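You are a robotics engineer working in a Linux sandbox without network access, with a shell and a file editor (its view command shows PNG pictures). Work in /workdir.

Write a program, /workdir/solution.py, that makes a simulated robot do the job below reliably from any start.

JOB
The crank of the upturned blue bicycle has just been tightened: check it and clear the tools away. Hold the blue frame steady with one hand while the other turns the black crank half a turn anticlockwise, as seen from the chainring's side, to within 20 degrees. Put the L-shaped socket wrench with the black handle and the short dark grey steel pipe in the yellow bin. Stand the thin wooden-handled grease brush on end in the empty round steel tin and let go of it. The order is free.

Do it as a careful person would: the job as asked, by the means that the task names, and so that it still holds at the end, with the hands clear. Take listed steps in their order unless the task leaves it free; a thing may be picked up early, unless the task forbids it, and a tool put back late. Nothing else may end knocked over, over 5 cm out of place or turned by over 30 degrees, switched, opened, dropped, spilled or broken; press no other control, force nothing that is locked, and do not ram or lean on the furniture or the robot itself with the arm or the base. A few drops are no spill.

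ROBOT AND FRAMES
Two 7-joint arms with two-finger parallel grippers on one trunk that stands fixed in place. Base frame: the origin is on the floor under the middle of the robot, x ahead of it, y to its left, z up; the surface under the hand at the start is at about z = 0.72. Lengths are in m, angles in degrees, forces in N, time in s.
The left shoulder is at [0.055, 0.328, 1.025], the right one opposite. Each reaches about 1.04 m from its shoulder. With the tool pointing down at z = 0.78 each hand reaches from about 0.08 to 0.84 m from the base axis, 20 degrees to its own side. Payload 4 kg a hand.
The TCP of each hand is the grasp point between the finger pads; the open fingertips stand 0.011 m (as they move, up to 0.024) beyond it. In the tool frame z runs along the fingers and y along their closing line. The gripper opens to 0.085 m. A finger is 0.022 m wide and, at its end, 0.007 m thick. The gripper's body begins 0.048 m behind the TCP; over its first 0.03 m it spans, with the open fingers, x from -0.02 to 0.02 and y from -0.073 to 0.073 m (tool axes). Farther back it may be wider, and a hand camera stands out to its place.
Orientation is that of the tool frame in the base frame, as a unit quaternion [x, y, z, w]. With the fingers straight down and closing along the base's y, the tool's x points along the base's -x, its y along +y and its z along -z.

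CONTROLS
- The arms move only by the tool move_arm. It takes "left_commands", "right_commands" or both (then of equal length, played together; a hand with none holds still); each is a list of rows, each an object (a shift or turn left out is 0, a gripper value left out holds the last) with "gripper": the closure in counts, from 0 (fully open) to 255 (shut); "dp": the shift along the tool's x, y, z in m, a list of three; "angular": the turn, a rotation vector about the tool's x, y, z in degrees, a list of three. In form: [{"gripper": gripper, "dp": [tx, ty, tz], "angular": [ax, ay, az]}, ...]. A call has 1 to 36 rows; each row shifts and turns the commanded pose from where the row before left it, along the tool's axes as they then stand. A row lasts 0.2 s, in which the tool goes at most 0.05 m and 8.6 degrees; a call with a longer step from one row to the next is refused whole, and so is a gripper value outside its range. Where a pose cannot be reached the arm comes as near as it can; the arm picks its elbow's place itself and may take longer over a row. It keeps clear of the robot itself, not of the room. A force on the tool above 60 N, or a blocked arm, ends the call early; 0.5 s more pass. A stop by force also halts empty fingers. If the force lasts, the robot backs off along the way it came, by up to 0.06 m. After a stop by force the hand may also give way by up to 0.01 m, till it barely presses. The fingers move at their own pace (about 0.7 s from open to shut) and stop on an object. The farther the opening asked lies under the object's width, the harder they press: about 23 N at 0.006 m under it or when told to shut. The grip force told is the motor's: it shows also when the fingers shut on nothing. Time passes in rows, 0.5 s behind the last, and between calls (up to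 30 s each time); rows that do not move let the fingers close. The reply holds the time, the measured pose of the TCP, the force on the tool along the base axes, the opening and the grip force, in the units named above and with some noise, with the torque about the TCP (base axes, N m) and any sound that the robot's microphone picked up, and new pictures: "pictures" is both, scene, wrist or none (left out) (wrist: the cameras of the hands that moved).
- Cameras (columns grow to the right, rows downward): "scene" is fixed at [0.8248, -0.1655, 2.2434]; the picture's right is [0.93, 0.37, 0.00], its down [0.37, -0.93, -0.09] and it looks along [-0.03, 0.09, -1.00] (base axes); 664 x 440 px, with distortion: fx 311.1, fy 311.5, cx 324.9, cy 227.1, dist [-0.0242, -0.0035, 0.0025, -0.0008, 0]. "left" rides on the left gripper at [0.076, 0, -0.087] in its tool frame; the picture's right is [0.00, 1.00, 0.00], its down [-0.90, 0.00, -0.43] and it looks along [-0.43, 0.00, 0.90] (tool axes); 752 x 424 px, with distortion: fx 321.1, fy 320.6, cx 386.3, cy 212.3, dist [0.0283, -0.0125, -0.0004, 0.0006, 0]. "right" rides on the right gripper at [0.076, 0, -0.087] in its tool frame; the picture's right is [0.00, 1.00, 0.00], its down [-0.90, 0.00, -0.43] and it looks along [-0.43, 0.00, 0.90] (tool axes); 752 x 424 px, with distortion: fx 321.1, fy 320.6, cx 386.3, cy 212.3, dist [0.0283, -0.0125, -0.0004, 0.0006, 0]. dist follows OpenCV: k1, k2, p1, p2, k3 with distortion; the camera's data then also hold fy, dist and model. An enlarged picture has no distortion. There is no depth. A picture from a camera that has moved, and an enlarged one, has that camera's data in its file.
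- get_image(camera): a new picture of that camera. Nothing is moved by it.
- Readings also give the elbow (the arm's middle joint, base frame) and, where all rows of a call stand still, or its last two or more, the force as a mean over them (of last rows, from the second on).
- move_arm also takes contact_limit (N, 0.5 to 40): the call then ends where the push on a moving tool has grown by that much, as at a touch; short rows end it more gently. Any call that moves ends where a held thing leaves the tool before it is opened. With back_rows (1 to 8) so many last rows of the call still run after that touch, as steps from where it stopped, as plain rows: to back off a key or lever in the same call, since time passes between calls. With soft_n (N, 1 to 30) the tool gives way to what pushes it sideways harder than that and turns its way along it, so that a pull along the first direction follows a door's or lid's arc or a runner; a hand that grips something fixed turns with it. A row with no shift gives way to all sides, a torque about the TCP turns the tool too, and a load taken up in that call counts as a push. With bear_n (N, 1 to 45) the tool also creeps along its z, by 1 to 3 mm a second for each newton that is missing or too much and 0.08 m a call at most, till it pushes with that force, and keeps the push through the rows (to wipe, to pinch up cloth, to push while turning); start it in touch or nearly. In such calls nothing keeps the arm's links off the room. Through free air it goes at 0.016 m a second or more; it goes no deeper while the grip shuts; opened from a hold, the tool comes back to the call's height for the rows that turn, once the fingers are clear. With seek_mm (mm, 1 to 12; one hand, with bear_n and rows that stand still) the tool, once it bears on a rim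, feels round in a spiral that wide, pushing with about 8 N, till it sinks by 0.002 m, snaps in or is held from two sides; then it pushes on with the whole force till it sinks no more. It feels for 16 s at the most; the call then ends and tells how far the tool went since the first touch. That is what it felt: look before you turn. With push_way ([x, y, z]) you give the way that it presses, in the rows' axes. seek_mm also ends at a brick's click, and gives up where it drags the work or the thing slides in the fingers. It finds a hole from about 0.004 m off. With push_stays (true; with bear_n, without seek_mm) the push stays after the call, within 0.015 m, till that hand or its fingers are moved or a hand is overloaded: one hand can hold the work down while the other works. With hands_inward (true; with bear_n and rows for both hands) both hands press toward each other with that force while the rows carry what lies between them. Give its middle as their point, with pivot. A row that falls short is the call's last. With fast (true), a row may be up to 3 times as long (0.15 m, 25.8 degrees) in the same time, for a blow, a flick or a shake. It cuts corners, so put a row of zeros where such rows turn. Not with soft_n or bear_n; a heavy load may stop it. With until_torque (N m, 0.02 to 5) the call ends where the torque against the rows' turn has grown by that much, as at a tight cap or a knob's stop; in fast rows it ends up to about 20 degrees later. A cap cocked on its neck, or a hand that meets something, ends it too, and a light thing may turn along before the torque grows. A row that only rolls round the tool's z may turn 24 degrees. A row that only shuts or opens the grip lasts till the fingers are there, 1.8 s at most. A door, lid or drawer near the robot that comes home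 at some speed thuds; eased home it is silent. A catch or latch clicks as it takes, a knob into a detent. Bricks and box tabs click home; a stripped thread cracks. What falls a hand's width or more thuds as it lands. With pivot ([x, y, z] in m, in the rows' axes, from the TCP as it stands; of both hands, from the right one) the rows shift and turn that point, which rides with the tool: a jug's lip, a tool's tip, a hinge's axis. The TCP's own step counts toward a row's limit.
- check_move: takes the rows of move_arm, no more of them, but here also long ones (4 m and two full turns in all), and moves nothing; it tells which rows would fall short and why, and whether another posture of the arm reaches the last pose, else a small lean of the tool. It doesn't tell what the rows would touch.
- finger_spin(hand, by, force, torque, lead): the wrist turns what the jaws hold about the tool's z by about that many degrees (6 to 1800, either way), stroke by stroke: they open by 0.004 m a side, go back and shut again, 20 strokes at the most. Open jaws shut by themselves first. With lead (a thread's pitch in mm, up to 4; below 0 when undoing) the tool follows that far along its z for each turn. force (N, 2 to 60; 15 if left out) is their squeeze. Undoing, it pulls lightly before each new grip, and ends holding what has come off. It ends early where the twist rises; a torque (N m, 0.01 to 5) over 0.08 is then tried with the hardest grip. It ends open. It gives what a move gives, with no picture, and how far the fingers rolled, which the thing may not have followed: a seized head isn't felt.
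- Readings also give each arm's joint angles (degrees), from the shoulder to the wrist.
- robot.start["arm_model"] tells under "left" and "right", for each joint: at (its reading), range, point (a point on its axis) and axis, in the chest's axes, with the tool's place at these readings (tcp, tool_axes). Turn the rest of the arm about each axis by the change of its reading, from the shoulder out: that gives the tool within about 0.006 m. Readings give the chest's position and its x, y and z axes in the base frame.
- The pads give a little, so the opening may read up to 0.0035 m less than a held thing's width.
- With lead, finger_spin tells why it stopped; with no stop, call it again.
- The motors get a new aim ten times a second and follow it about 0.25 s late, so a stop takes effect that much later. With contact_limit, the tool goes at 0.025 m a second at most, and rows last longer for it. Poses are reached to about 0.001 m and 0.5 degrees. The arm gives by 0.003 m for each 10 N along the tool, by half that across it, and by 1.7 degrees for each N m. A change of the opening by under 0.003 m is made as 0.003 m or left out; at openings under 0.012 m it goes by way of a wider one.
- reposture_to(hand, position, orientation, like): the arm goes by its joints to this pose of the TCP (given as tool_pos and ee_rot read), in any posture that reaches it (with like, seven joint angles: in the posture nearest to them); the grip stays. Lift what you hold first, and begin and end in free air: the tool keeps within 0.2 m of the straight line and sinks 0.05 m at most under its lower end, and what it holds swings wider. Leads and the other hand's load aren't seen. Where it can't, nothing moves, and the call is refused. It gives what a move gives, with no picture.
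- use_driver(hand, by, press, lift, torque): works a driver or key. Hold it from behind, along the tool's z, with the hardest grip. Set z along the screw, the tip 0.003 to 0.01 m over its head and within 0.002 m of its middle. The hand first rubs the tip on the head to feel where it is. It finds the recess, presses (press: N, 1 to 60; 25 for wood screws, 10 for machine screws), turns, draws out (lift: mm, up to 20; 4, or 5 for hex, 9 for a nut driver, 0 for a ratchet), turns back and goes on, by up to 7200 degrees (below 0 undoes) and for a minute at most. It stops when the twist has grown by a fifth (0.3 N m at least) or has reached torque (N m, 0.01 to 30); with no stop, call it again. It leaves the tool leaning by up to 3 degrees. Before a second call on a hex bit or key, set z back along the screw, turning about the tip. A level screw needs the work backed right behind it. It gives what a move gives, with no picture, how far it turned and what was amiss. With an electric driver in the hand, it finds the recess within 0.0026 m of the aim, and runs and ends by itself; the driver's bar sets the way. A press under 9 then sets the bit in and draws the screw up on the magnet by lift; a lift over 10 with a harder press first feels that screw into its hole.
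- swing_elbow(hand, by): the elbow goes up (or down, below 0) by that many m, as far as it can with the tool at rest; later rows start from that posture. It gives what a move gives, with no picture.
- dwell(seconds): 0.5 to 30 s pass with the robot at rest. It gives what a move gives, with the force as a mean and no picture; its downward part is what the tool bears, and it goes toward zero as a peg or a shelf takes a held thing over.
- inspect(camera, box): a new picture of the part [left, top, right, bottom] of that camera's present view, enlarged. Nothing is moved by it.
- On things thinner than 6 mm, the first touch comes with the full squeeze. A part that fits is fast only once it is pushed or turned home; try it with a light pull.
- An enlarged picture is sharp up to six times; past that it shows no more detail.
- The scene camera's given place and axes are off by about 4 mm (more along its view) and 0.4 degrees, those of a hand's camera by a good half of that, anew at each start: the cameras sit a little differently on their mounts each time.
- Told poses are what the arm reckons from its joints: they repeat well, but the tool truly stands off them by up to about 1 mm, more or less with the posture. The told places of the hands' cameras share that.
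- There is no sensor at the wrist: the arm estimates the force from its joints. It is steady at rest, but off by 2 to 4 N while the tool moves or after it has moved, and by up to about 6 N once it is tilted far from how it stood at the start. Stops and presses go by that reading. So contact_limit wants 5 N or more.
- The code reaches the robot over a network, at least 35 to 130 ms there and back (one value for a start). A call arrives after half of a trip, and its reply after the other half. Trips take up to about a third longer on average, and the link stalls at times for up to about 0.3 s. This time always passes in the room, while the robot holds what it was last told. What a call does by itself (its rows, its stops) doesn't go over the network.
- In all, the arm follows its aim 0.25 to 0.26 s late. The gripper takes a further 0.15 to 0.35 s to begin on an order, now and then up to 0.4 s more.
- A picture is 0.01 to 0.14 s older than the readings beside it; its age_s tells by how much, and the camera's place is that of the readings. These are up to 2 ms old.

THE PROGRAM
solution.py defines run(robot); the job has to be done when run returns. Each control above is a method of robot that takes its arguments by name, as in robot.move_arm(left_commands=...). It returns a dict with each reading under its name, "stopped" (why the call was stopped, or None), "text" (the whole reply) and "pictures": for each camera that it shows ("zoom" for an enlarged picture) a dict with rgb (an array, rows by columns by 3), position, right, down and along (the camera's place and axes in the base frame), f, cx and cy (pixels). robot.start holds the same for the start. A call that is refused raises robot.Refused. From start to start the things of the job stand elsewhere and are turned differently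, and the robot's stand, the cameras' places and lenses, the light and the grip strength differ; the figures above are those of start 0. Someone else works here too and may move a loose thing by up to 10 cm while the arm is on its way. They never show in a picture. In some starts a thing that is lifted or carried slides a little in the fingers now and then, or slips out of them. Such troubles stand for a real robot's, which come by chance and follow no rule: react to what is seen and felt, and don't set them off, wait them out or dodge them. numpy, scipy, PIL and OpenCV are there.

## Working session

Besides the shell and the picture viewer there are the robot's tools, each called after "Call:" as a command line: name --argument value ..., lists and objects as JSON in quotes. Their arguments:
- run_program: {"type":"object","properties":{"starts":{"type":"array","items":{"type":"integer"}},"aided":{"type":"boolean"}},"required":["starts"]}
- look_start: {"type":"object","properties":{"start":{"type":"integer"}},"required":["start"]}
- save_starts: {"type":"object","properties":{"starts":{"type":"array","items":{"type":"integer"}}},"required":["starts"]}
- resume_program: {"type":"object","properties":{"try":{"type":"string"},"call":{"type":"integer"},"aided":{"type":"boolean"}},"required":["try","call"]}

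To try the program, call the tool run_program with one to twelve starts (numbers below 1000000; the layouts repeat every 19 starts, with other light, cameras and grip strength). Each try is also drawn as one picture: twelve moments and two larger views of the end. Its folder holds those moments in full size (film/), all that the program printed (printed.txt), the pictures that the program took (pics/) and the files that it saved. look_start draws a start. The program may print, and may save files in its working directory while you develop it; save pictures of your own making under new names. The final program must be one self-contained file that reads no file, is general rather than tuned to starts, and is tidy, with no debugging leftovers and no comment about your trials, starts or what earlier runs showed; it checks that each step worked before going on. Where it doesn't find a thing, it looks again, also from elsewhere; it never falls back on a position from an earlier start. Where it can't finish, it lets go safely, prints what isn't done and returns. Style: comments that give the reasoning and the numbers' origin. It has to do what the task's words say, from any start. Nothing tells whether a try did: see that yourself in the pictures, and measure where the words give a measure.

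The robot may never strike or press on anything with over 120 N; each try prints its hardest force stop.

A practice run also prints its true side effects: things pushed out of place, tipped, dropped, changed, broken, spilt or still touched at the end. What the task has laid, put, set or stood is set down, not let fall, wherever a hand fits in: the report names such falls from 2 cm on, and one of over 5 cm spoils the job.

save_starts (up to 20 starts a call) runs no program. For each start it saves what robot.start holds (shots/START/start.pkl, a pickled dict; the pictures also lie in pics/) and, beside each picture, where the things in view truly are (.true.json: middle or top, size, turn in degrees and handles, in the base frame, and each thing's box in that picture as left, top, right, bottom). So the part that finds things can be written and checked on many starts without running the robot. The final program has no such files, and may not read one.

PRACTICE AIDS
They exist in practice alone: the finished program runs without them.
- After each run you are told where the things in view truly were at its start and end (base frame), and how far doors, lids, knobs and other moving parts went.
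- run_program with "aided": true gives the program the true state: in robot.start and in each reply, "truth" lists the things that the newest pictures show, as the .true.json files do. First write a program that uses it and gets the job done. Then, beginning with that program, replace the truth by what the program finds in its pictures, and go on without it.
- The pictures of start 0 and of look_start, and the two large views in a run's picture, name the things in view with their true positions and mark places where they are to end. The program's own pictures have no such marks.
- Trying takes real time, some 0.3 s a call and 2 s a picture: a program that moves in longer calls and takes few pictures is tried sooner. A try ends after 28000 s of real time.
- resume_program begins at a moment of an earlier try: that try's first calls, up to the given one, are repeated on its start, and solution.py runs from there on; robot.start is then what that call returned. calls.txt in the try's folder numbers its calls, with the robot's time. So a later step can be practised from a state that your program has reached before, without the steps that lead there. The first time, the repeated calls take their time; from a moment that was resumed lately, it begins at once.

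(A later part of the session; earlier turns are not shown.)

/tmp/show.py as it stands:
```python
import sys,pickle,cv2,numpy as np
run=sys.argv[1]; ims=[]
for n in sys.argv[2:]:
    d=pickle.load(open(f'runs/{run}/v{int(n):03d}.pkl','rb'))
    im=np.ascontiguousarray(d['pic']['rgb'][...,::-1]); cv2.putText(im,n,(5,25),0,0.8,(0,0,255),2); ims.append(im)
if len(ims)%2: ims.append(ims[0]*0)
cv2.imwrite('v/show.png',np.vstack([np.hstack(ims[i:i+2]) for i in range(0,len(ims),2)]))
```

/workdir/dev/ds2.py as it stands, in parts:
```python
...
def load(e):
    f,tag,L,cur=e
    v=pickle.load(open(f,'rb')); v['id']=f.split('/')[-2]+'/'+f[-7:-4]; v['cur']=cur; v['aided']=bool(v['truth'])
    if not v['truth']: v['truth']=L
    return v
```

```bash
cd /workdir; cat dev/x_slip.py; cut -c1-230 runs/024_start1010/log.txt | tail -130
```

```text
def run(robot):
    robot = wrap(robot)
    job = Job(robot); job.unfold(); job.survey()
    G = Job.grasps
    want = {}
    def grasps(self, tool):
        poses, costs = G(self, tool)
        pitch = np.degrees(np.arccos(-poses[:, 2, 2]))
        off = (inverse(self.where[tool]) @ poses)[:, 0, 3]
        return poses, np.where((np.abs(pitch - want['p']) < 1.5), costs + 100 * np.abs(off - want['h']), np.inf)
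    Job.grasps = grasps
    for k in range(24):
        want['p'], want['h'] = ((30, -0.045), (0, -0.035), (0, 0.0))[k % 3]
        stage = 'find'
        try:
            job.recover(); job.locate(BRUSH)
            plan = job.plan_take(BRUSH, job.place_on_floor)
            stage = 'take'; job.take(BRUSH, *plan); arm = plan[0]
            stage = 'carry'; p = arm.aim; holds = []
            for d in (0.1, -0.1, 0.1, -0.1):
                arm.go([shift(y=d, z=0.03) @ p], step=0.03); arm.look(); holds.append((round(arm.hold[0, 3], 3), arm.opening))
            stage = 'lay'; job.lay_on_floor(arm)
            print('ok', want, [(float(a), b) for a, b in holds][-1])
        except Lost as lost:
            print('LOST', want, stage); job.presumed[BRUSH] = lost.place
        except Trouble as t:
            print('trouble', want, stage, t)
   #134 t=277 move l n=4 [0.3862, 0.119, 0.9351] q 27 18 -7 107 2 55 114 F [0.1, 1.2, 0.5] o 0.0119 34.9 
  view 30 run<<module> cpu 25
  hold grease brush 0.03 0.34 0.09
   #136 t=279 move l n=7 [0.3855, -0.0811, 0.9348] q 47 35 -8 79 5 66 94 F [-0.3, 2.0, 0.5] o 0.0119 34.5 
  view 31 run<<module> cpu 25
  hold grease brush 0.0 0.33 0.33
   #138 t=281 move l n=7 [0.3856, 0.1183, 0.935] q 28 18 -7 107 2 55 114 F [-0.6, 0.1, 0.5] o 0.0119 34.7 
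  view 32 run<<module> cpu 25
  hold grease brush 0.0 0.34 0.34
   #140 t=284 move l n=7 [0.3863, -0.0802, 0.9348] q 47 35 -8 80 5 66 94 F [0.2, 1.6, -0.4] o 0.0119 34.7 
  view 33 run<<module> cpu 25
  hold grease brush 0.0 0.34 0.34
   #142 t=286 move l n=6 [0.4917, 0.0557, 0.9305] q 33 33 1 83 -1 64 89 F [0.1, 1.0, -0.2] o 0.0119 34.7 
   #143 t=287 move l n=1 [0.4922, 0.0553, 0.9049] q 33 35 1 85 -1 60 88 F [0.0, 1.2, -0.2] o 0.0119 34.5 
   #144 t=289 move l n=3 cl [0.4925, 0.0556, 0.8821] q 32 36 0 87 0 57 88 F [0.3, 1.1, 0.8] o 0.0119 35.3 stopped in row 1 (left hand): the force on the tool changed by as much as was asked; the commanded pose now lies on the row'
trouble {'p': 0, 'h': -0.035} lay the left hand did not get to its place (stopped in row 1 (left hand): the force on the tool changed by as much as was asked; the commanded pose now lies on the row's line, as far along as the tool
   #145 t=291 move l n=2 [0.4913, 0.0546, 0.9042] q 32 35 0 85 0 60 88 F [0.3, 0.5, -0.7] o 0.0119 34.5 
   #146 t=292 move l n=1 [0.4918, 0.056, 0.9297] q 32 33 0 83 0 64 88 F [0.3, 1.2, -0.4] o 0.0119 35.1 
   #147 t=292 move l n=1 [0.4906, 0.054, 0.9297] q 32 33 0 83 0 64 88 F [0.6, 1.3, 0.3] o 0.0119 34.6 
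   #148 t=293 move l n=1 [0.4908, 0.0536, 0.9042] q 32 35 0 85 0 60 88 F [0.0, 1.1, 1.9] o 0.0119 35.1 
   #149 t=295 move l n=3 cl [0.4906, 0.0533, 0.8819] q 32 36 -1 87 0 57 87 F [0.2, 0.4, 2.4] o 0.0119 35.1 stopped in row 1 (left hand): the force on the tool changed by as much as was asked; the commanded pose now lies on the row
trouble {'p': 0, 'h': 0.0} find the left hand did not get to its place (stopped in row 1 (left hand): the force on the tool changed by as much as was asked; the commanded pose now lies on the row's line, as far along as the tool g
   #150 t=296 move l n=2 [0.4904, 0.0545, 0.9049] q 32 35 -1 85 0 60 87 F [0.4, 0.5, -0.5] o 0.0119 35.1 
   #151 t=297 move l n=1 [0.4905, 0.0542, 0.9289] q 32 33 -1 83 1 64 87 F [1.0, 2.0, 0.2] o 0.0119 34.3 
   #152 t=298 move l n=1 [0.4921, 0.056, 0.9301] q 32 33 -1 83 0 64 87 F [0.1, 1.8, 0.6] o 0.0119 34.6 
   #153 t=299 move l n=1 [0.4923, 0.0556, 0.9046] q 31 35 -1 85 1 60 87 F [0.1, 1.9, 0.0] o 0.0119 34.6 
   #154 t=301 move l n=3 cl [0.4927, 0.0547, 0.8816] q 31 37 -2 87 1 57 86 F [-0.7, 1.1, 0.9] o 0.0119 34.8 stopped in row 1 (left hand): the force on the tool changed by as much as was asked; the commanded pose now lies on the ro
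trouble {'p': 30, 'h': -0.045} find the left hand did not get to its place (stopped in row 1 (left hand): the force on the tool changed by as much as was asked; the commanded pose now lies on the row's line, as far along as the to
   #155 t=302 move l n=2 [0.4921, 0.0555, 0.9049] q 31 35 -2 85 1 60 86 F [-0.7, 2.0, -0.7] o 0.0119 35.1 
   #156 t=303 move l n=1 [0.4919, 0.0555, 0.9303] q 31 33 -2 83 1 64 86 F [-0.4, 1.2, 0.2] o 0.0119 34.5 
   #157 t=304 move l n=1 [0.4913, 0.056, 0.9302] q 31 33 -2 83 1 64 87 F [-0.5, 1.3, 0.9] o 0.0119 34.7 
   #158 t=304 move l n=1 [0.491, 0.0558, 0.9053] q 31 34 -3 86 2 60 87 F [0.2, 1.5, -0.4] o 0.0119 34.5 
   #159 t=307 move l n=3 cl [0.4905, 0.0547, 0.8811] q 31 36 -3 87 2 57 86 F [-0.4, 0.5, 1.7] o 0.0119 34.3 stopped in row 1 (left hand): the force on the tool changed by as much as was asked; the commanded pose now lies on the ro
trouble {'p': 0, 'h': -0.035} find the left hand did not get to its place (stopped in row 1 (left hand): the force on the tool changed by as much as was asked; the commanded pose now lies on the row's line, as far along as the too
   #160 t=308 move l n=2 [0.491, 0.0556, 0.9048] q 30 34 -3 86 2 60 86 F [-0.1, 0.5, 0.9] o 0.0119 34.6 
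   #161 t=309 move l n=1 [0.4908, 0.056, 0.9296] q 30 33 -3 84 2 63 86 F [-0.4, 1.2, -0.3] o 0.0119 34.6 
   #162 t=309 move l n=1 [0.4919, 0.0558, 0.9296] q 30 33 -3 83 2 64 86 F [-0.6, 1.2, 0.0] o 0.0119 34.8 
   #163 t=310 move l n=1 [0.4918, 0.0553, 0.9048] q 30 35 -4 86 2 60 86 F [-0.9, 2.1, 0.1] o 0.0119 34.7 
   #164 t=312 move l n=3 cl [0.4924, 0.0551, 0.881] q 30 36 -4 87 3 56 86 F [-1.4, 1.5, 1.3] o 0.0119 34.3 stopped in row 1 (left hand): the force on the tool changed by as much as was asked; the commanded pose now lies on the row
trouble {'p': 0, 'h': 0.0} find the left hand did not get to its place (stopped in row 1 (left hand): the force on the tool changed by as much as was asked; the commanded pose now lies on the row's line, as far along as the tool g
   #165 t=313 move l n=2 [0.4921, 0.0552, 0.9046] q 30 35 -4 86 3 60 86 F [-0.4, 1.2, -1.1] o 0.0119 35.0 
   #166 t=314 move l n=1 [0.4918, 0.0553, 0.9299] q 30 33 -4 83 3 64 86 F [-1.1, 1.1, -0.7] o 0.0119 34.9 
   #167 t=315 move l n=1 [0.4921, 0.0551, 0.9298] q 30 33 -4 83 3 64 86 F [-1.1, 1.2, -0.1] o 0.0119 34.8 
   #168 t=316 move l n=1 [0.4914, 0.0549, 0.9052] q 30 35 -4 85 3 60 85 F [-0.5, 1.1, 0.1] o 0.0119 34.6 
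   #169 t=318 move l n=3 cl [0.4917, 0.0546, 0.8807] q 30 37 -5 87 3 57 85 F [0.2, 1.0, 1.2] o 0.0119 34.4 stopped in row 1 (left hand): the force on the tool changed by as much as was asked; the commanded pose now lies on the row
trouble {'p': 30, 'h': -0.045} find the left hand did not get to its place (stopped in row 1 (left hand): the force on the tool changed by as much as was asked; the commanded pose now lies on the row's line, as far along as the to
   #170 t=319 move l n=2 [0.4914, 0.055, 0.9049] q 29 35 -5 85 3 60 85 F [1.7, 1.5, 0.0] o 0.0119 34.9 
   #171 t=320 move l n=1 [0.4911, 0.0553, 0.9303] q 29 33 -5 83 3 64 85 F [-0.4, 0.1, -0.4] o 0.0119 34.9 
   #172 t=321 move l n=1 [0.491, 0.0551, 0.9299] q 29 33 -5 83 3 64 85 F [-0.3, 0.2, -0.4] o 0.0119 34.9 
   #173 t=322 move l n=1 [0.491, 0.0548, 0.9047] q 29 35 -5 85 4 60 85 F [0.1, 2.1, -0.6] o 0.0119 34.7 
   #174 t=324 move l n=3 cl [0.4912, 0.0543, 0.8804] q 29 37 -6 87 4 57 84 F [-1.2, 1.1, 0.8] o 0.0119 34.6 stopped in row 1 (left hand): the force on the tool changed by as much as was asked; the commanded pose now lies on the ro
trouble {'p': 0, 'h': -0.035} find the left hand did not get to its place (stopped in row 1 (left hand): the force on the tool changed by as much as was asked; the commanded pose now lies on the row's line, as far along as the too
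   #175 t=325 move l n=2 [0.4907, 0.0552, 0.9054] q 29 35 -6 85 4 60 84 F [-0.1, 1.3, -0.2] o 0.0119 35.0 
   #176 t=326 move l n=1 [0.4912, 0.0556, 0.9292] q 28 33 -6 83 4 64 85 F [0.4, 0.8, 0.0] o 0.0119 35.3 
   #177 t=326 move l n=1 [0.4915, 0.0561, 0.9296] q 28 33 -6 83 4 64 85 F [-0.3, 1.0, 0.8] o 0.0119 34.6 
   #178 t=327 move l n=1 [0.4921, 0.0554, 0.9046] q 28 35 -6 85 4 60 85 F [-0.5, 1.3, 1.1] o 0.0119 34.7 
   #179 t=329 move l n=3 cl [0.4922, 0.0549, 0.8802] q 28 37 -7 87 5 57 84 F [-0.8, 1.7, 1.3] o 0.0119 34.7 stopped in row 1 (left hand): the force on the tool changed by as much as was asked; the commanded pose now lies on the ro
trouble {'p': 0, 'h': 0.0} find the left hand did not get to its place (stopped in row 1 (left hand): the force on the tool changed by as much as was asked; the commanded pose now lies on the row's line, as far along as the tool g
   #180 t=330 move l n=2 [0.4919, 0.0557, 0.9043] q 28 35 -7 85 4 60 84 F [-0.2, 1.2, -2.1] o 0.0119 34.7 
   #181 t=331 move l n=1 [0.4912, 0.0556, 0.9301] q 28 33 -7 83 4 64 84 F [0.4, 1.6, -0.6] o 0.0119 34.5 
   #182 t=332 move l n=1 [0.4913, 0.0555, 0.9298] q 28 33 -7 83 4 64 84 F [0.4, 1.7, -0.4] o 0.0119 34.7 
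   #183 t=333 move l n=1 [0.4915, 0.0557, 0.9048] q 28 35 -7 85 5 60 84 F [-0.2, 2.0, 0.6] o 0.0119 34.7 
   #184 t=335 move l n=3 cl [0.4916, 0.0551, 0.8794] q 28 37 -7 87 5 56 84 F [-0.1, 2.1, 0.2] o 0.0119 35.0 stopped in row 1 (left hand): the force on the tool changed by as much as was asked; the commanded pose now lies on the ro
trouble {'p': 30, 'h': -0.045} find the left hand did not get to its place (stopped in row 1 (left hand): the force on the tool changed by as much as was asked; the commanded pose now lies on the row's line, as far along as the to
   #185 t=336 move l n=2 [0.4912, 0.0555, 0.9056] q 27 35 -8 85 5 60 84 F [0.1, 1.6, 0.1] o 0.0119 35.7 
   #186 t=337 move l n=1 [0.4909, 0.0554, 0.9305] q 27 33 -8 83 5 64 84 F [0.4, 1.8, 0.2] o 0.0119 34.6 
   #187 t=338 move l n=1 [0.4909, 0.0553, 0.9304] q 27 33 -8 83 5 64 84 F [0.5, 1.7, 0.1] o 0.0119 34.7 
   #188 t=339 move l n=1 [0.4914, 0.0548, 0.906] q 27 35 -8 85 5 60 84 F [-0.5, 1.1, 0.0] o 0.0119 34.8 
   #189 t=341 move l n=3 cl [0.4912, 0.0542, 0.8788] q 27 37 -8 87 6 56 83 F [0.4, 1.0, 1.3] o 0.0119 34.6 stopped in row 1 (left hand): the force on the tool changed by as much as was asked; the commanded pose now lies on the row
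trouble {'p': 0, 'h': -0.035} find the left hand did not get to its place (stopped in row 1 (left hand): the force on the tool changed by as much as was asked; the commanded pose now lies on the row's line, as far along as the too
   #190 t=342 move l n=2 [0.4914, 0.0552, 0.9045] q 27 35 -9 85 6 60 83 F [-0.8, 0.1, -0.4] o 0.0119 34.8 
   #191 t=343 move l n=1 [0.4921, 0.0551, 0.9308] q 27 34 -9 83 5 64 84 F [-0.1, 1.9, 0.7] o 0.0119 35.0 
   #192 t=344 move l n=1 [0.4916, 0.055, 0.93] q 27 34 -9 83 5 64 84 F [-0.1, 2.2, 0.5] o 0.0119 34.7 
   #193 t=344 move l n=1 [0.4918, 0.055, 0.9057] q 27 35 -9 85 6 60 83 F [-0.4, 2.4, 0.5] o 0.0119 35.3 
   #194 t=347 move l n=3 cl [0.4919, 0.0547, 0.8782] q 27 37 -9 87 6 57 82 F [-0.6, 1.3, 1.2] o 0.0119 34.3 stopped in row 1 (left hand): the force on the tool changed by as much as was asked; the commanded pose now lies on the ro
trouble {'p': 0, 'h': 0.0} find the left hand did not get to its place (stopped in row 1 (left hand): the force on the tool changed by as much as was asked; the commanded pose now lies on the row's line, as far along as the tool g
   #195 t=348 move l n=2 [0.4912, 0.055, 0.9046] q 27 35 -10 85 6 61 83 F [0.0, 1.8, -1.2] o 0.0119 34.8 
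   #196 t=349 move l n=1 [0.4918, 0.0552, 0.9292] q 26 34 -10 83 6 64 83 F [-0.2, 0.6, -0.4] o 0.0119 34.6 
   #197 t=350 move l n=1 [0.4919, 0.0554, 0.9291] q 26 34 -10 83 6 64 83 F [-0.3, 0.7, -0.2] o 0.0119 35.2 
   #198 t=350 move l n=1 [0.4919, 0.0556, 0.9041] q 26 35 -10 85 6 61 82 F [1.1, 0.0, 0.3] o 0.0119 35.0 
   #199 t=353 move l n=3 cl [0.4912, 0.054, 0.8768] q 27 38 -10 87 7 57 82 F [0.2, 1.1, -0.5] o 0.0119 35.0 stopped in row 2 (left hand): the force on the tool changed by as much as was asked; the commanded pose now lies on the ro
trouble {'p': 30, 'h': -0.045} find the left hand did not get to its place (stopped in row 2 (left hand): the force on the tool changed by as much as was asked; the commanded pose now lies on the row's line, as far along as the to
   #200 t=354 move l n=2 [0.4915, 0.0552, 0.9054] q 26 35 -10 85 7 61 82 F [0.0, 0.6, -0.4] o 0.0119 35.0 
   #201 t=355 move l n=1 [0.4911, 0.0555, 0.9306] q 26 34 -11 83 7 65 82 F [0.7, 0.6, -0.8] o 0.0119 34.5 
   #202 t=355 move l n=1 [0.4918, 0.0561, 0.9305] q 26 34 -11 82 7 65 82 F [0.6, 0.8, -0.4] o 0.0119 34.9 
   #203 t=356 move l n=1 [0.4921, 0.0557, 0.9047] q 26 35 -10 85 7 61 82 F [0.9, 1.9, -0.1] o 0.0119 35.0 
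   #204 t=359 move l n=3 cl [0.4919, 0.0552, 0.8755] q 26 38 -10 87 8 56 81 F [1.1, 1.3, 0.3] o 0.0119 34.7 stopped in row 2 (left hand): the force on the tool changed by as much as was asked; the commanded pose now lies on the ro
trouble {'p': 0, 'h': -0.035} find the left hand did not get to its place (stopped in row 2 (left hand): the force on the tool changed by as much as was asked; the commanded pose now lies on the row's line, as far along as the too
   #205 t=360 move l n=2 [0.492, 0.0559, 0.9053] q 26 35 -11 85 7 61 82 F [0.1, 0.7, 0.5] o 0.0119 34.8 
   #206 t=361 move l n=1 [0.4913, 0.0561, 0.9299] q 25 34 -11 83 7 64 82 F [-0.5, 0.8, 0.0] o 0.0119 35.1 
   #207 t=361 move l n=1 [0.4917, 0.0562, 0.9299] q 25 34 -12 82 7 65 82 F [-0.3, 0.7, 0.1] o 0.0119 34.8 
   #208 t=362 move l n=1 [0.492, 0.0556, 0.9052] q 25 36 -11 85 7 61 82 F [-0.3, 1.6, 0.4] o 0.0119 35.0 
   #209 t=365 move l n=3 cl [0.4918, 0.0541, 0.875] q 25 38 -11 87 8 57 81 F [0.1, 2.1, 0.4] o 0.0119 34.9 stopped in row 2 (left hand): the force on the tool changed by as much as was asked; the commanded pose now lies on the row
trouble {'p': 0, 'h': 0.0} find the left hand did not get to its place (stopped in row 2 (left hand): the force on the tool changed by as much as was asked; the commanded pose now lies on the row's line, as far along as the tool g
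   #210 t=366 move l n=2 [0.4917, 0.0556, 0.9054] q 25 36 -12 85 7 61 81 F [-0.7, 1.3, 0.1] o 0.0119 34.4 
   #211 t=366 move l n=1 [0.4922, 0.0558, 0.9303] q 25 34 -12 82 7 65 82 F [0.0, 1.6, -0.9] o 0.0119 35.0 
   #212 t=367 move l n=1 [0.4911, 0.0558, 0.9306] q 25 34 -12 83 8 64 82 F [-0.2, 1.6, -0.6] o 0.0119 34.9 
   #213 t=368 move l n=1 [0.4915, 0.0557, 0.9048] q 25 35 -12 85 8 60 81 F [-0.6, 1.6, 0.3] o 0.0119 35.0 
   #214 t=371 move l n=3 cl [0.4908, 0.0522, 0.8722] q 26 38 -12 87 9 56 80 F [0.7, 2.0, 0.2] o 0.0119 34.7 stopped in row 2 (left hand): the force on the tool changed by as much as was asked; the commanded pose now lies on the ro
trouble {'p': 30, 'h': -0.045} find the left hand did not get to its place (stopped in row 2 (left hand): the force on the tool changed by as much as was asked; the commanded pose now lies on the row's line, as far along as the to
   #215 t=372 move l n=2 [0.4914, 0.0529, 0.9054] q 25 35 -13 85 8 60 81 F [0.4, 1.2, -1.5] o 0.0119 34.6 
   #216 t=373 move l n=1 [0.4914, 0.0525, 0.9304] q 25 34 -13 83 8 64 81 F [0.5, 1.2, -0.3] o 0.0119 35.1 
   #217 t=373 move l n=1 [0.4916, 0.055, 0.9301] q 25 34 -13 82 8 65 81 F [0.0, 1.6, -0.3] o 0.0119 35.1 
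   #218 t=374 move l n=1 [0.4921, 0.0545, 0.905] q 25 36 -13 84 9 61 81 F [0.2, 1.3, -0.5] o 0.0119 34.4 
   #219 t=377 move l n=3 cl [0.4918, 0.0538, 0.8708] q 25 38 -13 87 10 56 80 F [-0.5, 1.1, 0.1] o 0.0119 34.7 stopped in row 2 (left hand): the force on the tool changed by as much as was asked; the commanded pose now lies on the 
trouble {'p': 0, 'h': -0.035} find the left hand did not get to its place (stopped in row 2 (left hand): the force on the tool changed by as much as was asked; the commanded pose now lies on the row's line, as far along as the too
   #220 t=378 move l n=2 [0.4914, 0.0544, 0.9057] q 24 36 -13 84 9 61 80 F [0.0, 1.5, -0.5] o 0.0119 34.4 
   #221 t=379 move l n=1 [0.4916, 0.0546, 0.9298] q 24 34 -14 82 9 65 81 F [0.7, 0.4, 0.2] o 0.0119 34.8 
   #222 t=380 move l n=1 [0.4915, 0.0555, 0.9298] q 24 34 -14 82 8 65 81 F [0.4, 0.3, 0.6] o 0.0119 35.7 
   #223 t=380 move l n=1 [0.4918, 0.0553, 0.906] q 24 35 -14 85 9 60 80 F [0.8, 0.4, 0.6] o 0.0119 34.7 
   #224 t=383 move l n=3 cl [0.4915, 0.055, 0.8696] q 24 38 -13 88 10 55 80 F [0.4, 0.8, 0.5] o 0.0119 35.2 stopped in row 2 (left hand): the force on the tool changed by as much as was asked; the commanded pose now lies on the ro
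trouble {'p': 0, 'h': 0.0} find the left hand did not get to its place (stopped in row 2 (left hand): the force on the tool changed by as much as was asked; the commanded pose now lies on the row's line, as far along as the tool g
   #225 t=384 move l n=2 [0.4917, 0.0553, 0.9048] q 24 36 -14 85 9 60 80 F [-0.9, 1.4, 0.1] o 0.0119 34.8 
   #226 t=385 move l n=1 [0.4923, 0.0561, 0.9303] q 23 34 -15 83 9 64 80 F [-1.4, 0.4, 0.3] o 0.0119 34.8 
   #227 t=386 move l n=1 [0.4925, 0.0559, 0.9303] q 23 34 -15 82 9 65 81 F [-0.9, -0.2, -0.2] o 0.0119 34.9 
   #228 t=387 move l n=1 [0.4927, 0.0551, 0.9056] q 23 36 -14 84 9 61 80 F [-0.8, 0.7, 0.5] o 0.0119 34.6 
   #229 t=389 move l n=3 cl [0.4914, 0.0522, 0.867] q 24 39 -14 87 10 56 79 F [-0.8, 0.8, -0.1] o 0.0119 34.2 stopped in row 2 (left hand): the force on the tool changed by as much as was asked; the commanded pose now lies on the 
trouble {'p': 30, 'h': -0.045} find the left hand did not get to its place (stopped in row 2 (left hand): the force on the tool changed by as much as was asked; the commanded pose now lies on the row's line, as far along as the to
   #230 t=390 move l n=2 [0.4914, 0.0521, 0.9056] q 24 36 -15 84 10 62 80 F [-0.3, 1.1, -1.2] o 0.0119 34.5 
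   #231 t=391 move l n=1 [0.491, 0.052, 0.9311] q 23 34 -15 82 9 65 80 F [-0.6, 0.6, 0.0] o 0.0119 34.7 
   #232 t=392 move l n=1 [0.4915, 0.0547, 0.9304] q 23 34 -15 82 9 65 80 F [-0.4, 0.2, 0.7] o 0.0119 35.0 
   #233 t=393 move l n=1 [0.4917, 0.0548, 0.9059] q 23 36 -15 84 10 61 80 F [-0.4, 0.4, -0.4] o 0.0119 34.4 
   #234 t=396 move l n=3 cl [0.4913, 0.0516, 0.8645] q 24 39 -15 87 11 56 78 F [0.0, 1.0, 0.6] o 0.0119 34.8 stopped in row 2 (left hand): the force on the tool changed by as much as was asked; the commanded pose now lies on the r
trouble {'p': 0, 'h': -0.035} find the left hand did not get to its place (stopped in row 2 (left hand): the force on the tool changed by as much as was asked; the commanded pose now lies on the row's line, as far along as the too
   #235 t=397 move l n=3 [0.4911, 0.0516, 0.9054] q 23 36 -16 84 10 62 79 F [0.6, 0.3, -0.3] o 0.0119 34.7 
   #236 t=398 move l n=1 [0.4913, 0.0513, 0.9302] q 23 35 -16 82 10 65 80 F [1.0, 1.7, -0.4] o 0.0119 34.9 
   #237 t=398 move l n=1 [0.4913, 0.0552, 0.93] q 23 34 -16 82 10 65 80 F [1.2, 1.9, -0.7] o 0.0119 34.6 
   #238 t=399 move l n=1 [0.4913, 0.0545, 0.9048] q 23 36 -16 84 11 61 79 F [0.3, 1.0, -0.3] o 0.0119 34.7 
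   #239 t=402 move l n=3 cl [0.4908, 0.0534, 0.8618] q 24 39 -15 88 12 55 78 F [0.5, 1.2, 0.1] o 0.0119 35.0 stopped in row 2 (left hand): the force on the tool changed by as much as was asked; the commanded pose now lies on the r
trouble {'p': 0, 'h': 0.0} find the left hand did not get to its place (stopped in row 2 (left hand): the force on the tool changed by as much as was asked; the commanded pose now lies on the row's line, as far along as the tool g
```

```bash
cd /workdir; grep -n "view 7[0-9]\|hold\|carry\|plan" runs/023_start1010/log.txt | tail -40; cut -c1-260 runs/023_start1010/log.txt | tail -60; python3 /tmp/show.py 023_start1010 72 73 74 75 76 77
```

```text
181:  plan grease brush place_in_tin left 0.2 [[0.866, -0.0, 0.5], [0.03, -0.0, 0.042]]
197:  hold grease brush 0.0 0.53 0.53
203:  hold grease brush 0.0 0.57 0.57
208:  view 33 carry<stand_in_tin cpu 34
209:  hold grease brush 0.0 0.55 0.55
210:  carry 0.0 0.0
228:  plan grease brush place_in_tin left 0.1 [[0.866, 0.0, 0.5], [0.03, 0.0, 0.042]]
250:  plan grease brush place_in_tin left 0.11 [[0.866, -0.0, 0.5], [0.03, 0.0, 0.042]]
265:  hold grease brush 0.003 0.62 0.41
277:  plan grease brush place_in_tin left 0.08 [[0.866, -0.0, 0.5], [0.03, -0.0, 0.042]]
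295:  hold grease brush 0.0 0.63 0.63
301:  hold grease brush 0.0 0.54 0.54
306:  view 46 carry<stand_in_tin cpu 46
307:  hold grease brush 0.0 0.58 0.58
308:  carry 0.0 0.0
325:  plan grease brush place_in_tin left 0.1 [[0.866, 0.0, 0.5], [0.03, 0.0, 0.042]]
342:  hold grease brush 0.001 0.54 0.47
362:  plan grease brush place_in_tin left 0.07 [[0.866, -0.0, 0.5], [0.03, 0.0, 0.042]]
379:  hold grease brush 0.001 0.64 0.6
400:  plan grease brush place_in_tin left 0.07 [[0.866, -0.0, 0.5], [0.03, -0.0, 0.042]]
417:  hold grease brush 0.0 0.64 0.64
423:  hold grease brush 0.0 0.56 0.56
429:  view 67 carry<stand_in_tin cpu 61
430:  hold grease brush 0.001 0.57 0.54
431:  carry 0.001 0.0
450:  plan grease brush place_in_tin left 0.13 [[0.866, -0.0, 0.5], [0.03, 0.0, 0.042]]
461:  view 70 watch<take cpu 65
475:  view 71 look_down<search cpu 66
477:  plan grease brush place_in_tin left 0.2 [[0.866, 0.0, 0.5], [0.03, 0.0, 0.042]]
485:  view 72 watch<take cpu 68
488:  view 73 watch<take cpu 68
494:  view 74 take<clear_away cpu 69
495:  hold grease brush -0.014 0.54 -0.13
500:  view 75 look_down<stand_in_tin cpu 69
501:  hold grease brush 0.0 0.44 0.44
508:  view 76 carry<stand_in_tin cpu 69
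509:  hold grease brush 0.0 0.42 0.42
510:  carry 0.0 0.0
516:  view 77 look_down<search cpu 69
517:  hold grease brush 0.005 0.43 0.09
   #360 t=788 repo l n=0 [0.3516, 0.155, 1.0098] q 69 18 33 98 7 79 -80 F [0.3, 0.3, -1.2] o 0.0 26.8 
   #361 t=792 repo l n=0 [0.341, 0.3524, 1.075] q 44 0 40 103 9 84 -28 F [1.2, 0.3, 0.4] o 0.0 26.9 
   #362 t=796 repo l n=0 [0.3301, 0.5499, 1.1401] q -5 5 38 85 -3 91 43 F [-1.2, 1.3, -0.1] o 0.0 26.7 
   #363 t=799 repo r n=0 [0.3339, -0.2842, 1.1286] q 22 -9 6 100 6 84 -7 F [0.3, -2.0, -0.4] o 0.0853 0.0 
   #364 t=802 repo r n=0 [0.3376, -0.0183, 1.1156] q 60 5 6 91 8 72 -35 F [-1.0, -1.2, -0.7] o 0.0853 0.0 
  view 71 look_down<search cpu 66
  find grease brush | [0.3808, -0.0111] 63 0.69 1.00 | [0.3807, -0.011] 63 0.69 1.00
  plan grease brush place_in_tin left 0.2 [[0.866, 0.0, 0.5], [0.03, 0.0, 0.042]]
   #366 t=806 repo r n=0 [0.3339, -0.2846, 1.1281] q 26 -10 8 100 7 84 -8 F [-0.9, 1.0, -1.5] o 0.0853 0.0 
   #367 t=809 repo r n=0 [0.33, -0.5505, 1.1398] q -21 4 20 85 -1 91 41 F [-0.1, -0.2, -1.1] o 0.0853 0.1 
   #368 t=810 move l n=1 [0.33, 0.5499, 1.1401] q -5 5 38 85 -3 91 43 F [-0.9, 0.9, 0.0] o 0.0248 0.0 
   #369 t=815 repo l n=0 [0.3318, 0.3337, 1.0747] q 22 0 14 103 8 85 -32 F [0.9, 2.0, -0.4] o 0.0248 0.1 
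   #370 t=818 repo l n=0 [0.3347, 0.1179, 1.0099] q 72 21 32 95 4 82 -84 F [-0.1, 2.3, 0.1] o 0.0248 0.1 
   #371 t=821 repo l n=0 [0.3369, -0.098, 0.9454] q 84 49 32 63 2 90 -122 F [-1.0, 1.4, -1.1] o 0.0248 0.0 
   #372 t=822 move l n=1 [0.337, -0.0979, 0.9045] q 84 51 32 66 1 85 -123 F [-0.3, 1.0, -0.6] o 0.0248 0.0 
  view 72 watch<take cpu 68
  find grease brush | [0.3787, -0.0105] 63 0.77 1.00 | [0.3787, -0.0106] 63 0.77 1.00
   #374 t=828 move l n=4 cl [0.3467, -0.0725, 0.7866] q 83 58 30 77 -1 68 -125 F [-0.9, -0.1, -0.9] o 0.0248 0.1 
  view 73 watch<take cpu 68
  find grease brush | [0.3807, -0.0087] 63 0.82 0.91 | [0.3806, -0.0087] 63 0.82 0.91
   #376 t=829 move l n=1 cl [0.3495, -0.0712, 0.7866] q 83 58 30 77 -1 68 -124 F [-1.1, -0.5, -1.0] o 0.0248 0.2 
   #377 t=832 move l n=2 cl [0.359, -0.0509, 0.7477] q 82 61 30 81 -2 61 -124 F [-1.8, 0.2, 0.0] o 0.0248 0.1 
   #378 t=833 move l n=1 [0.3591, -0.0509, 0.7477] q 82 61 30 81 -2 61 -124 F [-1.9, 0.2, 0.0] o 0.013 34.8 
   #379 t=834 move l n=4 [0.3594, -0.0509, 0.7879] q 82 57 31 80 -1 65 -123 F [-1.1, 0.0, -1.4] o 0.013 34.6 
  view 74 take<clear_away cpu 69
  hold grease brush -0.014 0.54 -0.13
   #381 t=836 move l n=4 [0.359, -0.051, 0.9055] q 83 47 33 76 2 78 -120 F [-1.3, 1.2, -1.5] o 0.013 34.5 
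   #382 t=837 move l n=2 [0.3587, -0.0512, 0.945] q 83 44 34 73 4 83 -119 F [-0.2, 2.1, -1.6] o 0.013 35.3 
   #383 t=840 move l n=15 [0.3825, -0.3252, 0.9437] q 69 57 5 35 5 76 -38 F [-1.1, -0.2, -0.2] o 0.0122 34.6 
   #384 t=841 move l n=1 [0.3827, -0.3261, 0.9368] q 69 57 5 36 5 75 -39 F [-1.6, 0.0, 0.3] o 0.0122 34.9 
  view 75 look_down<stand_in_tin cpu 69
  hold grease brush 0.0 0.44 0.44
  find steel tin | [0.427, -0.351] 4 0.70 0.72 | [0.427, -0.3511] -16 0.70 0.71
   #386 t=843 move l n=3 [0.3741, -0.309, 1.0096] q 69 53 5 32 5 84 -38 F [-0.4, 0.4, -0.8] o 0.0122 35.0 
   #387 t=849 move l n=15 [0.4275, -0.3514, 1.0132] q 59 74 99 30 -139 104 -101 F [0.4, 1.1, 2.1] o 0.0122 34.7 
   #388 t=850 move l n=2 [0.4267, -0.3522, 1.0104] q 59 75 98 30 -139 104 -101 F [0.3, 0.8, 0.9] o 0.0122 34.9 
   #389 t=855 repo l n=0 [0.4267, -0.3513, 1.0094] q 44 62 -1 30 -46 78 -98 F [1.4, 1.8, -0.1] o 0.0122 34.5 
   #390 t=856 move l n=2 [0.4261, -0.3523, 0.9514] q 44 63 -3 37 -47 72 -92 F [-0.1, 1.6, 2.1] o 0.0122 34.4 
  view 76 carry<stand_in_tin cpu 69
  hold grease brush 0.0 0.42 0.42
  carry 0.0 0.0
   #392 t=862 move l n=5 cl [0.4187, -0.3657, 0.8592] q 45 69 -5 41 -48 64 -85 F [0.6, 1.3, 1.7] o 0.0122 35.0 stopped in row 5 (left hand): the force on the tool changed by as much as was asked; the commanded pose now lies on the row's line, as far along as t
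Looking again: the brush met something over the tin's floor.
   #393 t=863 move l n=3 [0.4185, -0.3659, 0.9051] q 45 66 -4 39 -47 67 -89 F [1.3, 2.2, 1.2] o 0.0119 35.6 
   #394 t=864 move l n=4 [0.4188, -0.366, 1.0093] q 46 63 -3 28 -45 78 -100 F [0.7, 1.8, 0.4] o 0.0119 34.7 
   #395 t=868 move l n=15 [0.3235, -0.294, 1.1018] q 82 40 19 45 4 77 -41 F [-2.4, 0.2, -0.1] o 0.0119 34.9 
  view 77 look_down<search cpu 69
  hold grease brush 0.005 0.43 0.09
  find steel tin | [0.4237, -0.3535] 4 0.69 0.44 | [0.4237, -0.3535] -16 0.69 0.43
   #397 t=872 move l n=14 [0.366, -0.0334, 0.9302] q 88 45 43 79 -2 77 -111 F [-1.9, 0.3, -0.9] o 0.0119 35.0 
   #398 t=873 move l n=1 [0.3659, -0.0333, 0.9045] q 88 47 43 81 -2 74 -111 F [-0.7, 0.5, -1.2] o 0.0119 34.9 
   #399 t=878 move l n=3 cl [0.3658, -0.033, 0.7872] q 86 57 39 86 -7 60 -114 F [-1.0, 0.1, -1.5] o 0.0119 35.0 
   #400 t=881 move l n=2 cl [0.3657, -0.0324, 0.7507] q 86 61 38 86 -8 57 -115 F [-2.1, 0.5, 0.9] o 0.0119 34.8 stopped in row 2 (left hand): the force on the tool changed by as much as was asked; the commanded pose now lies on the row's line, as far along as 
   #401 t=882 move l n=1 [0.3657, -0.0324, 0.7507] q 86 61 38 86 -8 57 -115 F [-2.1, 0.5, 0.1] o 0.0202 0.1 
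   #402 t=884 move l n=9 [0.3655, -0.0332, 0.9048] q 88 46 42 82 -2 73 -112 F [-1.4, 0.4, -1.6] o 0.0202 0.0 
   #403 t=885 move l n=1 [0.3661, -0.0332, 0.9459] q 88 44 43 78 0 78 -111 F [-0.5, 1.6, -1.0] o 0.0202 0.0 
   #404 t=888 repo l n=0 [0.3536, 0.161, 1.0101] q 72 18 40 99 5 78 -75 F [-0.1, 0.6, -1.6] o 0.0202 0.1 
   #405 t=891 repo l n=0 [0.3418, 0.3556, 1.0749] q 48 -1 45 103 9 84 -26 F [-0.2, 1.6, -0.3] o 0.0202 0.1 
   #406 t=895 repo l n=0 [0.33, 0.5503, 1.1397] q -2 5 42 85 -3 91 44 F [-1.4, 0.6, -1.5] o 0.0202 0.2 
Not done: standing the brush in the tin.
```

View /workdir/v/show.png

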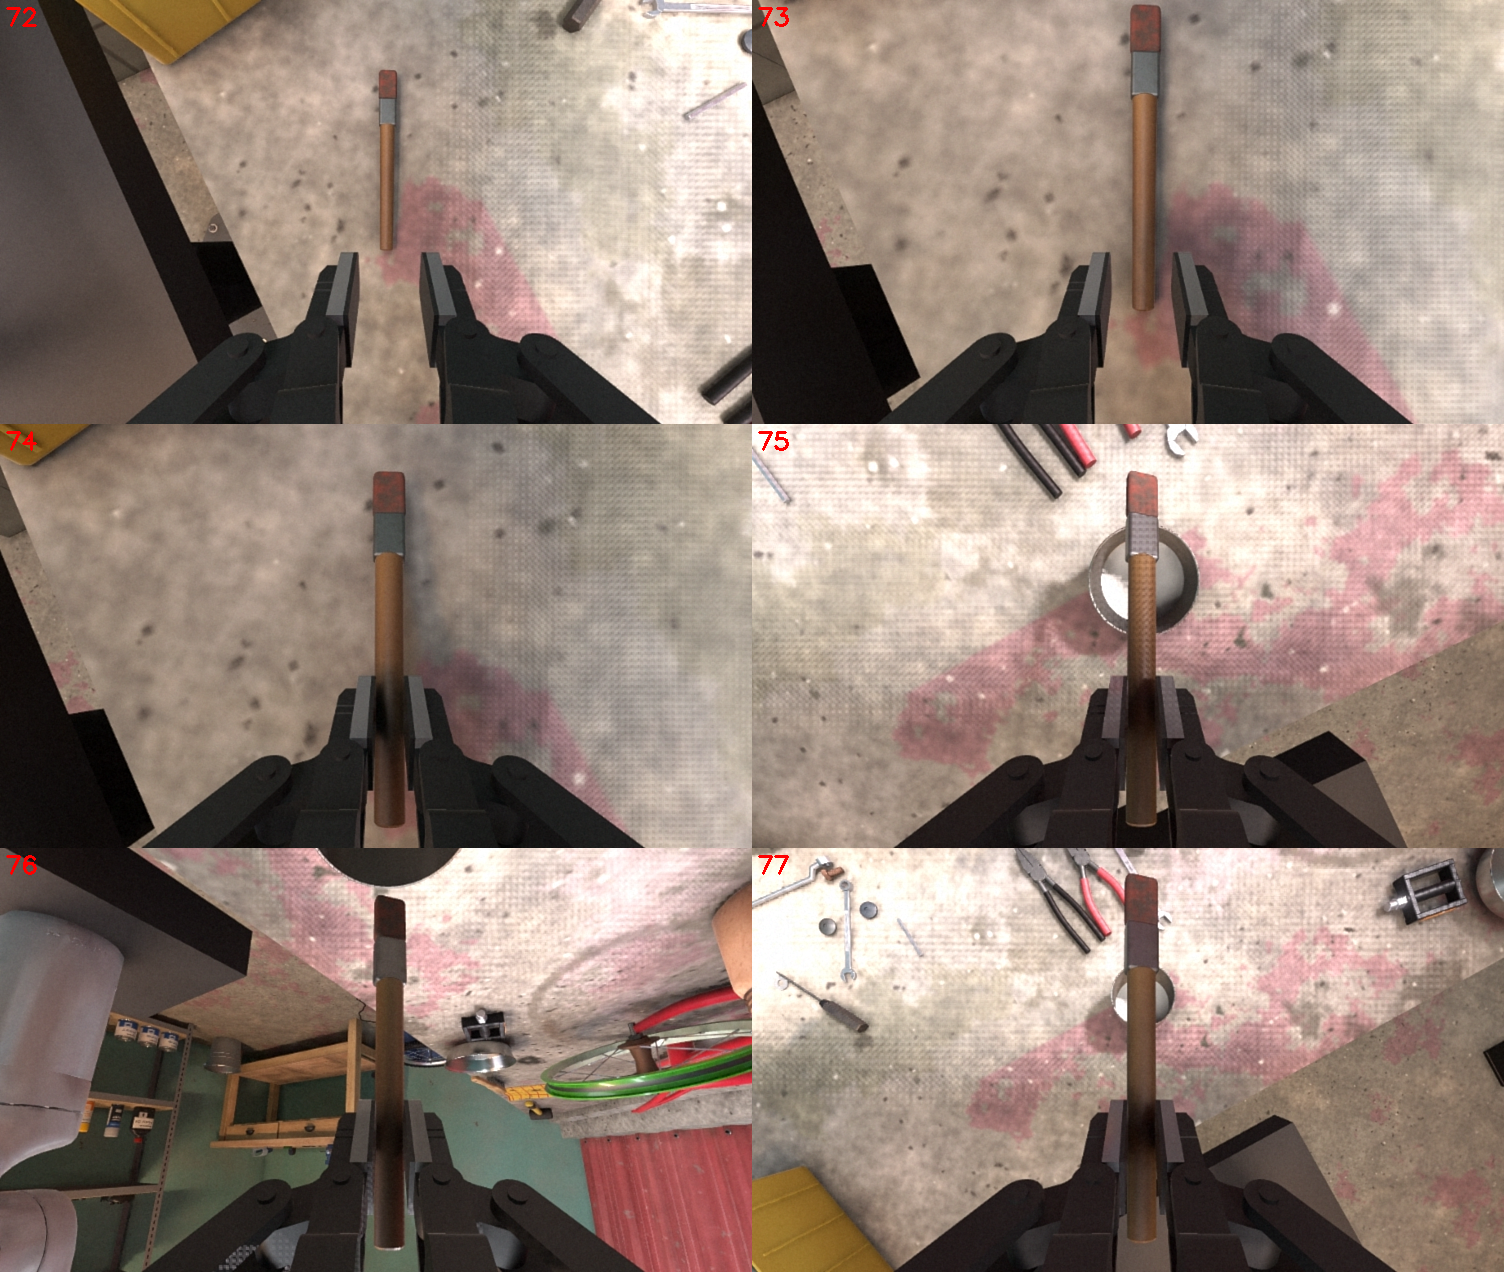

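```bash
cd /workdir; python3 - <<'E'
import pickle,cv2,numpy as np
items=[('023_start1010',n) for n in (31,32,33,38,44,46,74,76,77)]+[('024_start1010',n) for n in (29,30,33)]
ims=[]
for r,n in items:
    d=pickle.load(open(f'runs/{r}/v{n:03d}.pkl','rb'))
    im=np.ascontiguousarray(d['pic']['rgb'][:,266:516,::-1]); cv2.putText(im,f'{r[:3]} {n} {d["held"] and "H"}',(5,25),0,0.6,(0,0,255),2); ims.append(im)
cv2.imwrite('v/show.png',np.vstack([np.hstack(ims[i:i+6]) for i in range(0,len(ims),6)]))
E
grep -v '^   #' runs/024_start1010/log.txt | cut -c1-150 | head -90
```

```text
  view 1 look_down<search cpu 1
  find yellow bin | [0.3287, 0.2593] 10 0.72 1.00
  find steel tin | [0.4258, -0.2773] 4 0.26 0.67
  find socket wrench | [0.6515, 0.548] 16 0.34 0.66
  find steel pipe | [0.6145, -0.3049] 13 0.62 0.33
  find grease brush | [0.3893, 0.0232] -178 0.74 1.00
  view 2 look_down<search cpu 4
  find steel tin | [0.4268, -0.3535] 0 0.57 1.00
  find socket wrench | [0.6078, -0.3138] -179 0.36 0.72
  find steel pipe | [0.6155, -0.3181] 7 0.49 0.69
  view 3 look_down<search cpu 7
  find socket wrench | [0.7609, -0.2073] 12 0.66 1.00
  find steel pipe | [0.797, -0.2358] 23 0.60 1.00
  plan grease brush place_on_floor left 2.54 [[0.866, -0.0, 0.5], [0.03, -0.0, 0.042]]
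  view 4 watch<take cpu 10
  find grease brush | [0.3906, 0.0196] -177 0.77 1.00 | [0.3896, 0.0194] -177 0.76 1.00
  view 5 watch<take cpu 11
  find grease brush | [0.3873, 0.0197] -177 0.80 0.91 | [0.3886, 0.0197] -177 0.80 0.92
  view 6 take<run cpu 12
  hold grease brush 0.001 0.6 0.58
  view 7 run<<module> cpu 12
  hold grease brush -0.001 0.62 0.56
  view 8 run<<module> cpu 12
  hold grease brush 0.0 0.58 0.58
  view 9 run<<module> cpu 12
  hold grease brush 0.0 0.59 0.59
  view 10 run<<module> cpu 12
  hold grease brush 0.001 0.62 0.6
ok {'p': 30, 'h': -0.045} (0.031, 0.013)
  view 11 look_down<search cpu 13
  find grease brush | [0.3626, -0.0745] -151 0.73 1.00 | [0.3624, -0.0746] -151 0.73 1.00
  plan grease brush place_on_floor left 2.3 [[1.0, 0.0, 0.0], [0.035, -0.0, 0.019]]
  view 12 watch<take cpu 15
  find grease brush | [0.3612, -0.0748] -151 0.82 0.89 | [0.3612, -0.0748] -151 0.82 0.89
  view 13 watch<take cpu 15
  find grease brush | [0.3695, -0.0705] -151 0.82 0.82 | [0.3598, -0.0758] -151 0.80 0.72
LOST {'p': 0, 'h': -0.035} take
  view 14 look_down<search cpu 16
  find grease brush | [0.3641, -0.0789] -153 0.72 1.00 | [0.3639, -0.0791] -153 0.72 1.00
  plan grease brush place_on_floor left 2.73 [[1.0, 0.0, 0.0], [0.0, 0.0, 0.019]]
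  view 15 watch<take cpu 17
  find grease brush | [0.3637, -0.0793] -154 0.76 1.00 | [0.3636, -0.0792] -153 0.76 1.00
  view 16 watch<take cpu 18
  find grease brush | [0.3637, -0.0789] -153 0.73 0.96 | [0.3638, -0.0788] -153 0.73 0.96
  view 17 take<run cpu 19
  hold grease brush 0.0 0.6 0.6
LOST {'p': 0, 'h': 0.0} carry
  view 18 look_down<search cpu 19
  find grease brush | [0.3226, 0.0607] -146 0.76 1.00 | [0.3695, 0.0188] -149 0.05 1.00
  plan grease brush place_on_floor left 1.76 [[0.866, -0.0, 0.5], [0.03, -0.0, 0.042]]
  view 19 watch<take cpu 20
  find grease brush | [0.3231, 0.0591] -146 0.76 1.00 | [0.3231, 0.059] -146 0.75 1.00
  view 20 watch<take cpu 21
  find grease brush | [0.3205, 0.0578] -146 0.82 0.91 | [0.3204, 0.0577] -146 0.81 0.91
  view 21 take<run cpu 21
  hold grease brush 0.0 0.6 0.6
  view 22 run<<module> cpu 22
  hold grease brush 0.0 0.59 0.59
  view 23 run<<module> cpu 22
  hold grease brush 0.0 0.63 0.63
  view 24 run<<module> cpu 22
  hold grease brush 0.0 0.61 0.61
  view 25 run<<module> cpu 22
  hold grease brush 0.0 0.64 0.64
LOST {'p': 30, 'h': -0.045} lay
  view 26 look_down<search cpu 22
  find grease brush | [0.3581, 0.0013] -148 0.79 1.00 | [0.3586, 0.0014] -148 0.79 1.00
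  plan grease brush place_on_floor left 2.35 [[1.0, -0.0, -0.0], [0.035, 0.0, 0.019]]
  view 27 watch<take cpu 24
  find grease brush | [0.3562, 0.0015] -149 0.84 0.89 | [0.3563, 0.0016] -149 0.84 0.89
  view 28 watch<take cpu 24
  find grease brush | [0.3642, 0.0059] -149 0.84 0.82 | [0.3556, 0.0006] -149 0.83 0.73
  view 29 take<run cpu 25
  hold grease brush -0.002 0.44 0.23
  view 30 run<<module> cpu 25
  hold grease brush 0.03 0.34 0.09
  view 31 run<<module> cpu 25
  hold grease brush 0.0 0.33 0.33
  view 32 run<<module> cpu 25
  hold grease brush 0.0 0.34 0.34
  view 33 run<<module> cpu 25
  hold grease brush 0.0 0.34 0.34
trouble {'p': 0, 'h': -0.035} lay the left hand did not get to its place (stopped in row 1 (left hand): the force on the tool changed by as much as wa
trouble {'p': 0, 'h': 0.0} find the left hand did not get to its place (stopped in row 1 (left hand): the force on the tool changed by as much as was 
trouble {'p': 30, 'h': -0.045} find the left hand did not get to its place (stopped in row 1 (left hand): the force on the tool changed by as much as 
trouble {'p': 0, 'h': -0.035} find the left hand did not get to its place (stopped in row 1 (left hand): the force on the tool changed by as much as w
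trouble {'p': 0, 'h': 0.0} find the left hand did not get to its place (stopped in row 1 (left hand): the force on the tool changed by as much as was 
trouble {'p': 30, 'h': -0.045} find the left hand did not get to its place (stopped in row 1 (left hand): the force on the tool changed by as much as 
trouble {'p': 0, 'h': -0.035} find the left hand did not get to its place (stopped in row 1 (left hand): the force on the tool changed by as much as w
trouble {'p': 0, 'h': 0.0} find the left hand did not get to its place (stopped in row 1 (left hand): the force on the tool changed by as much as was 
```

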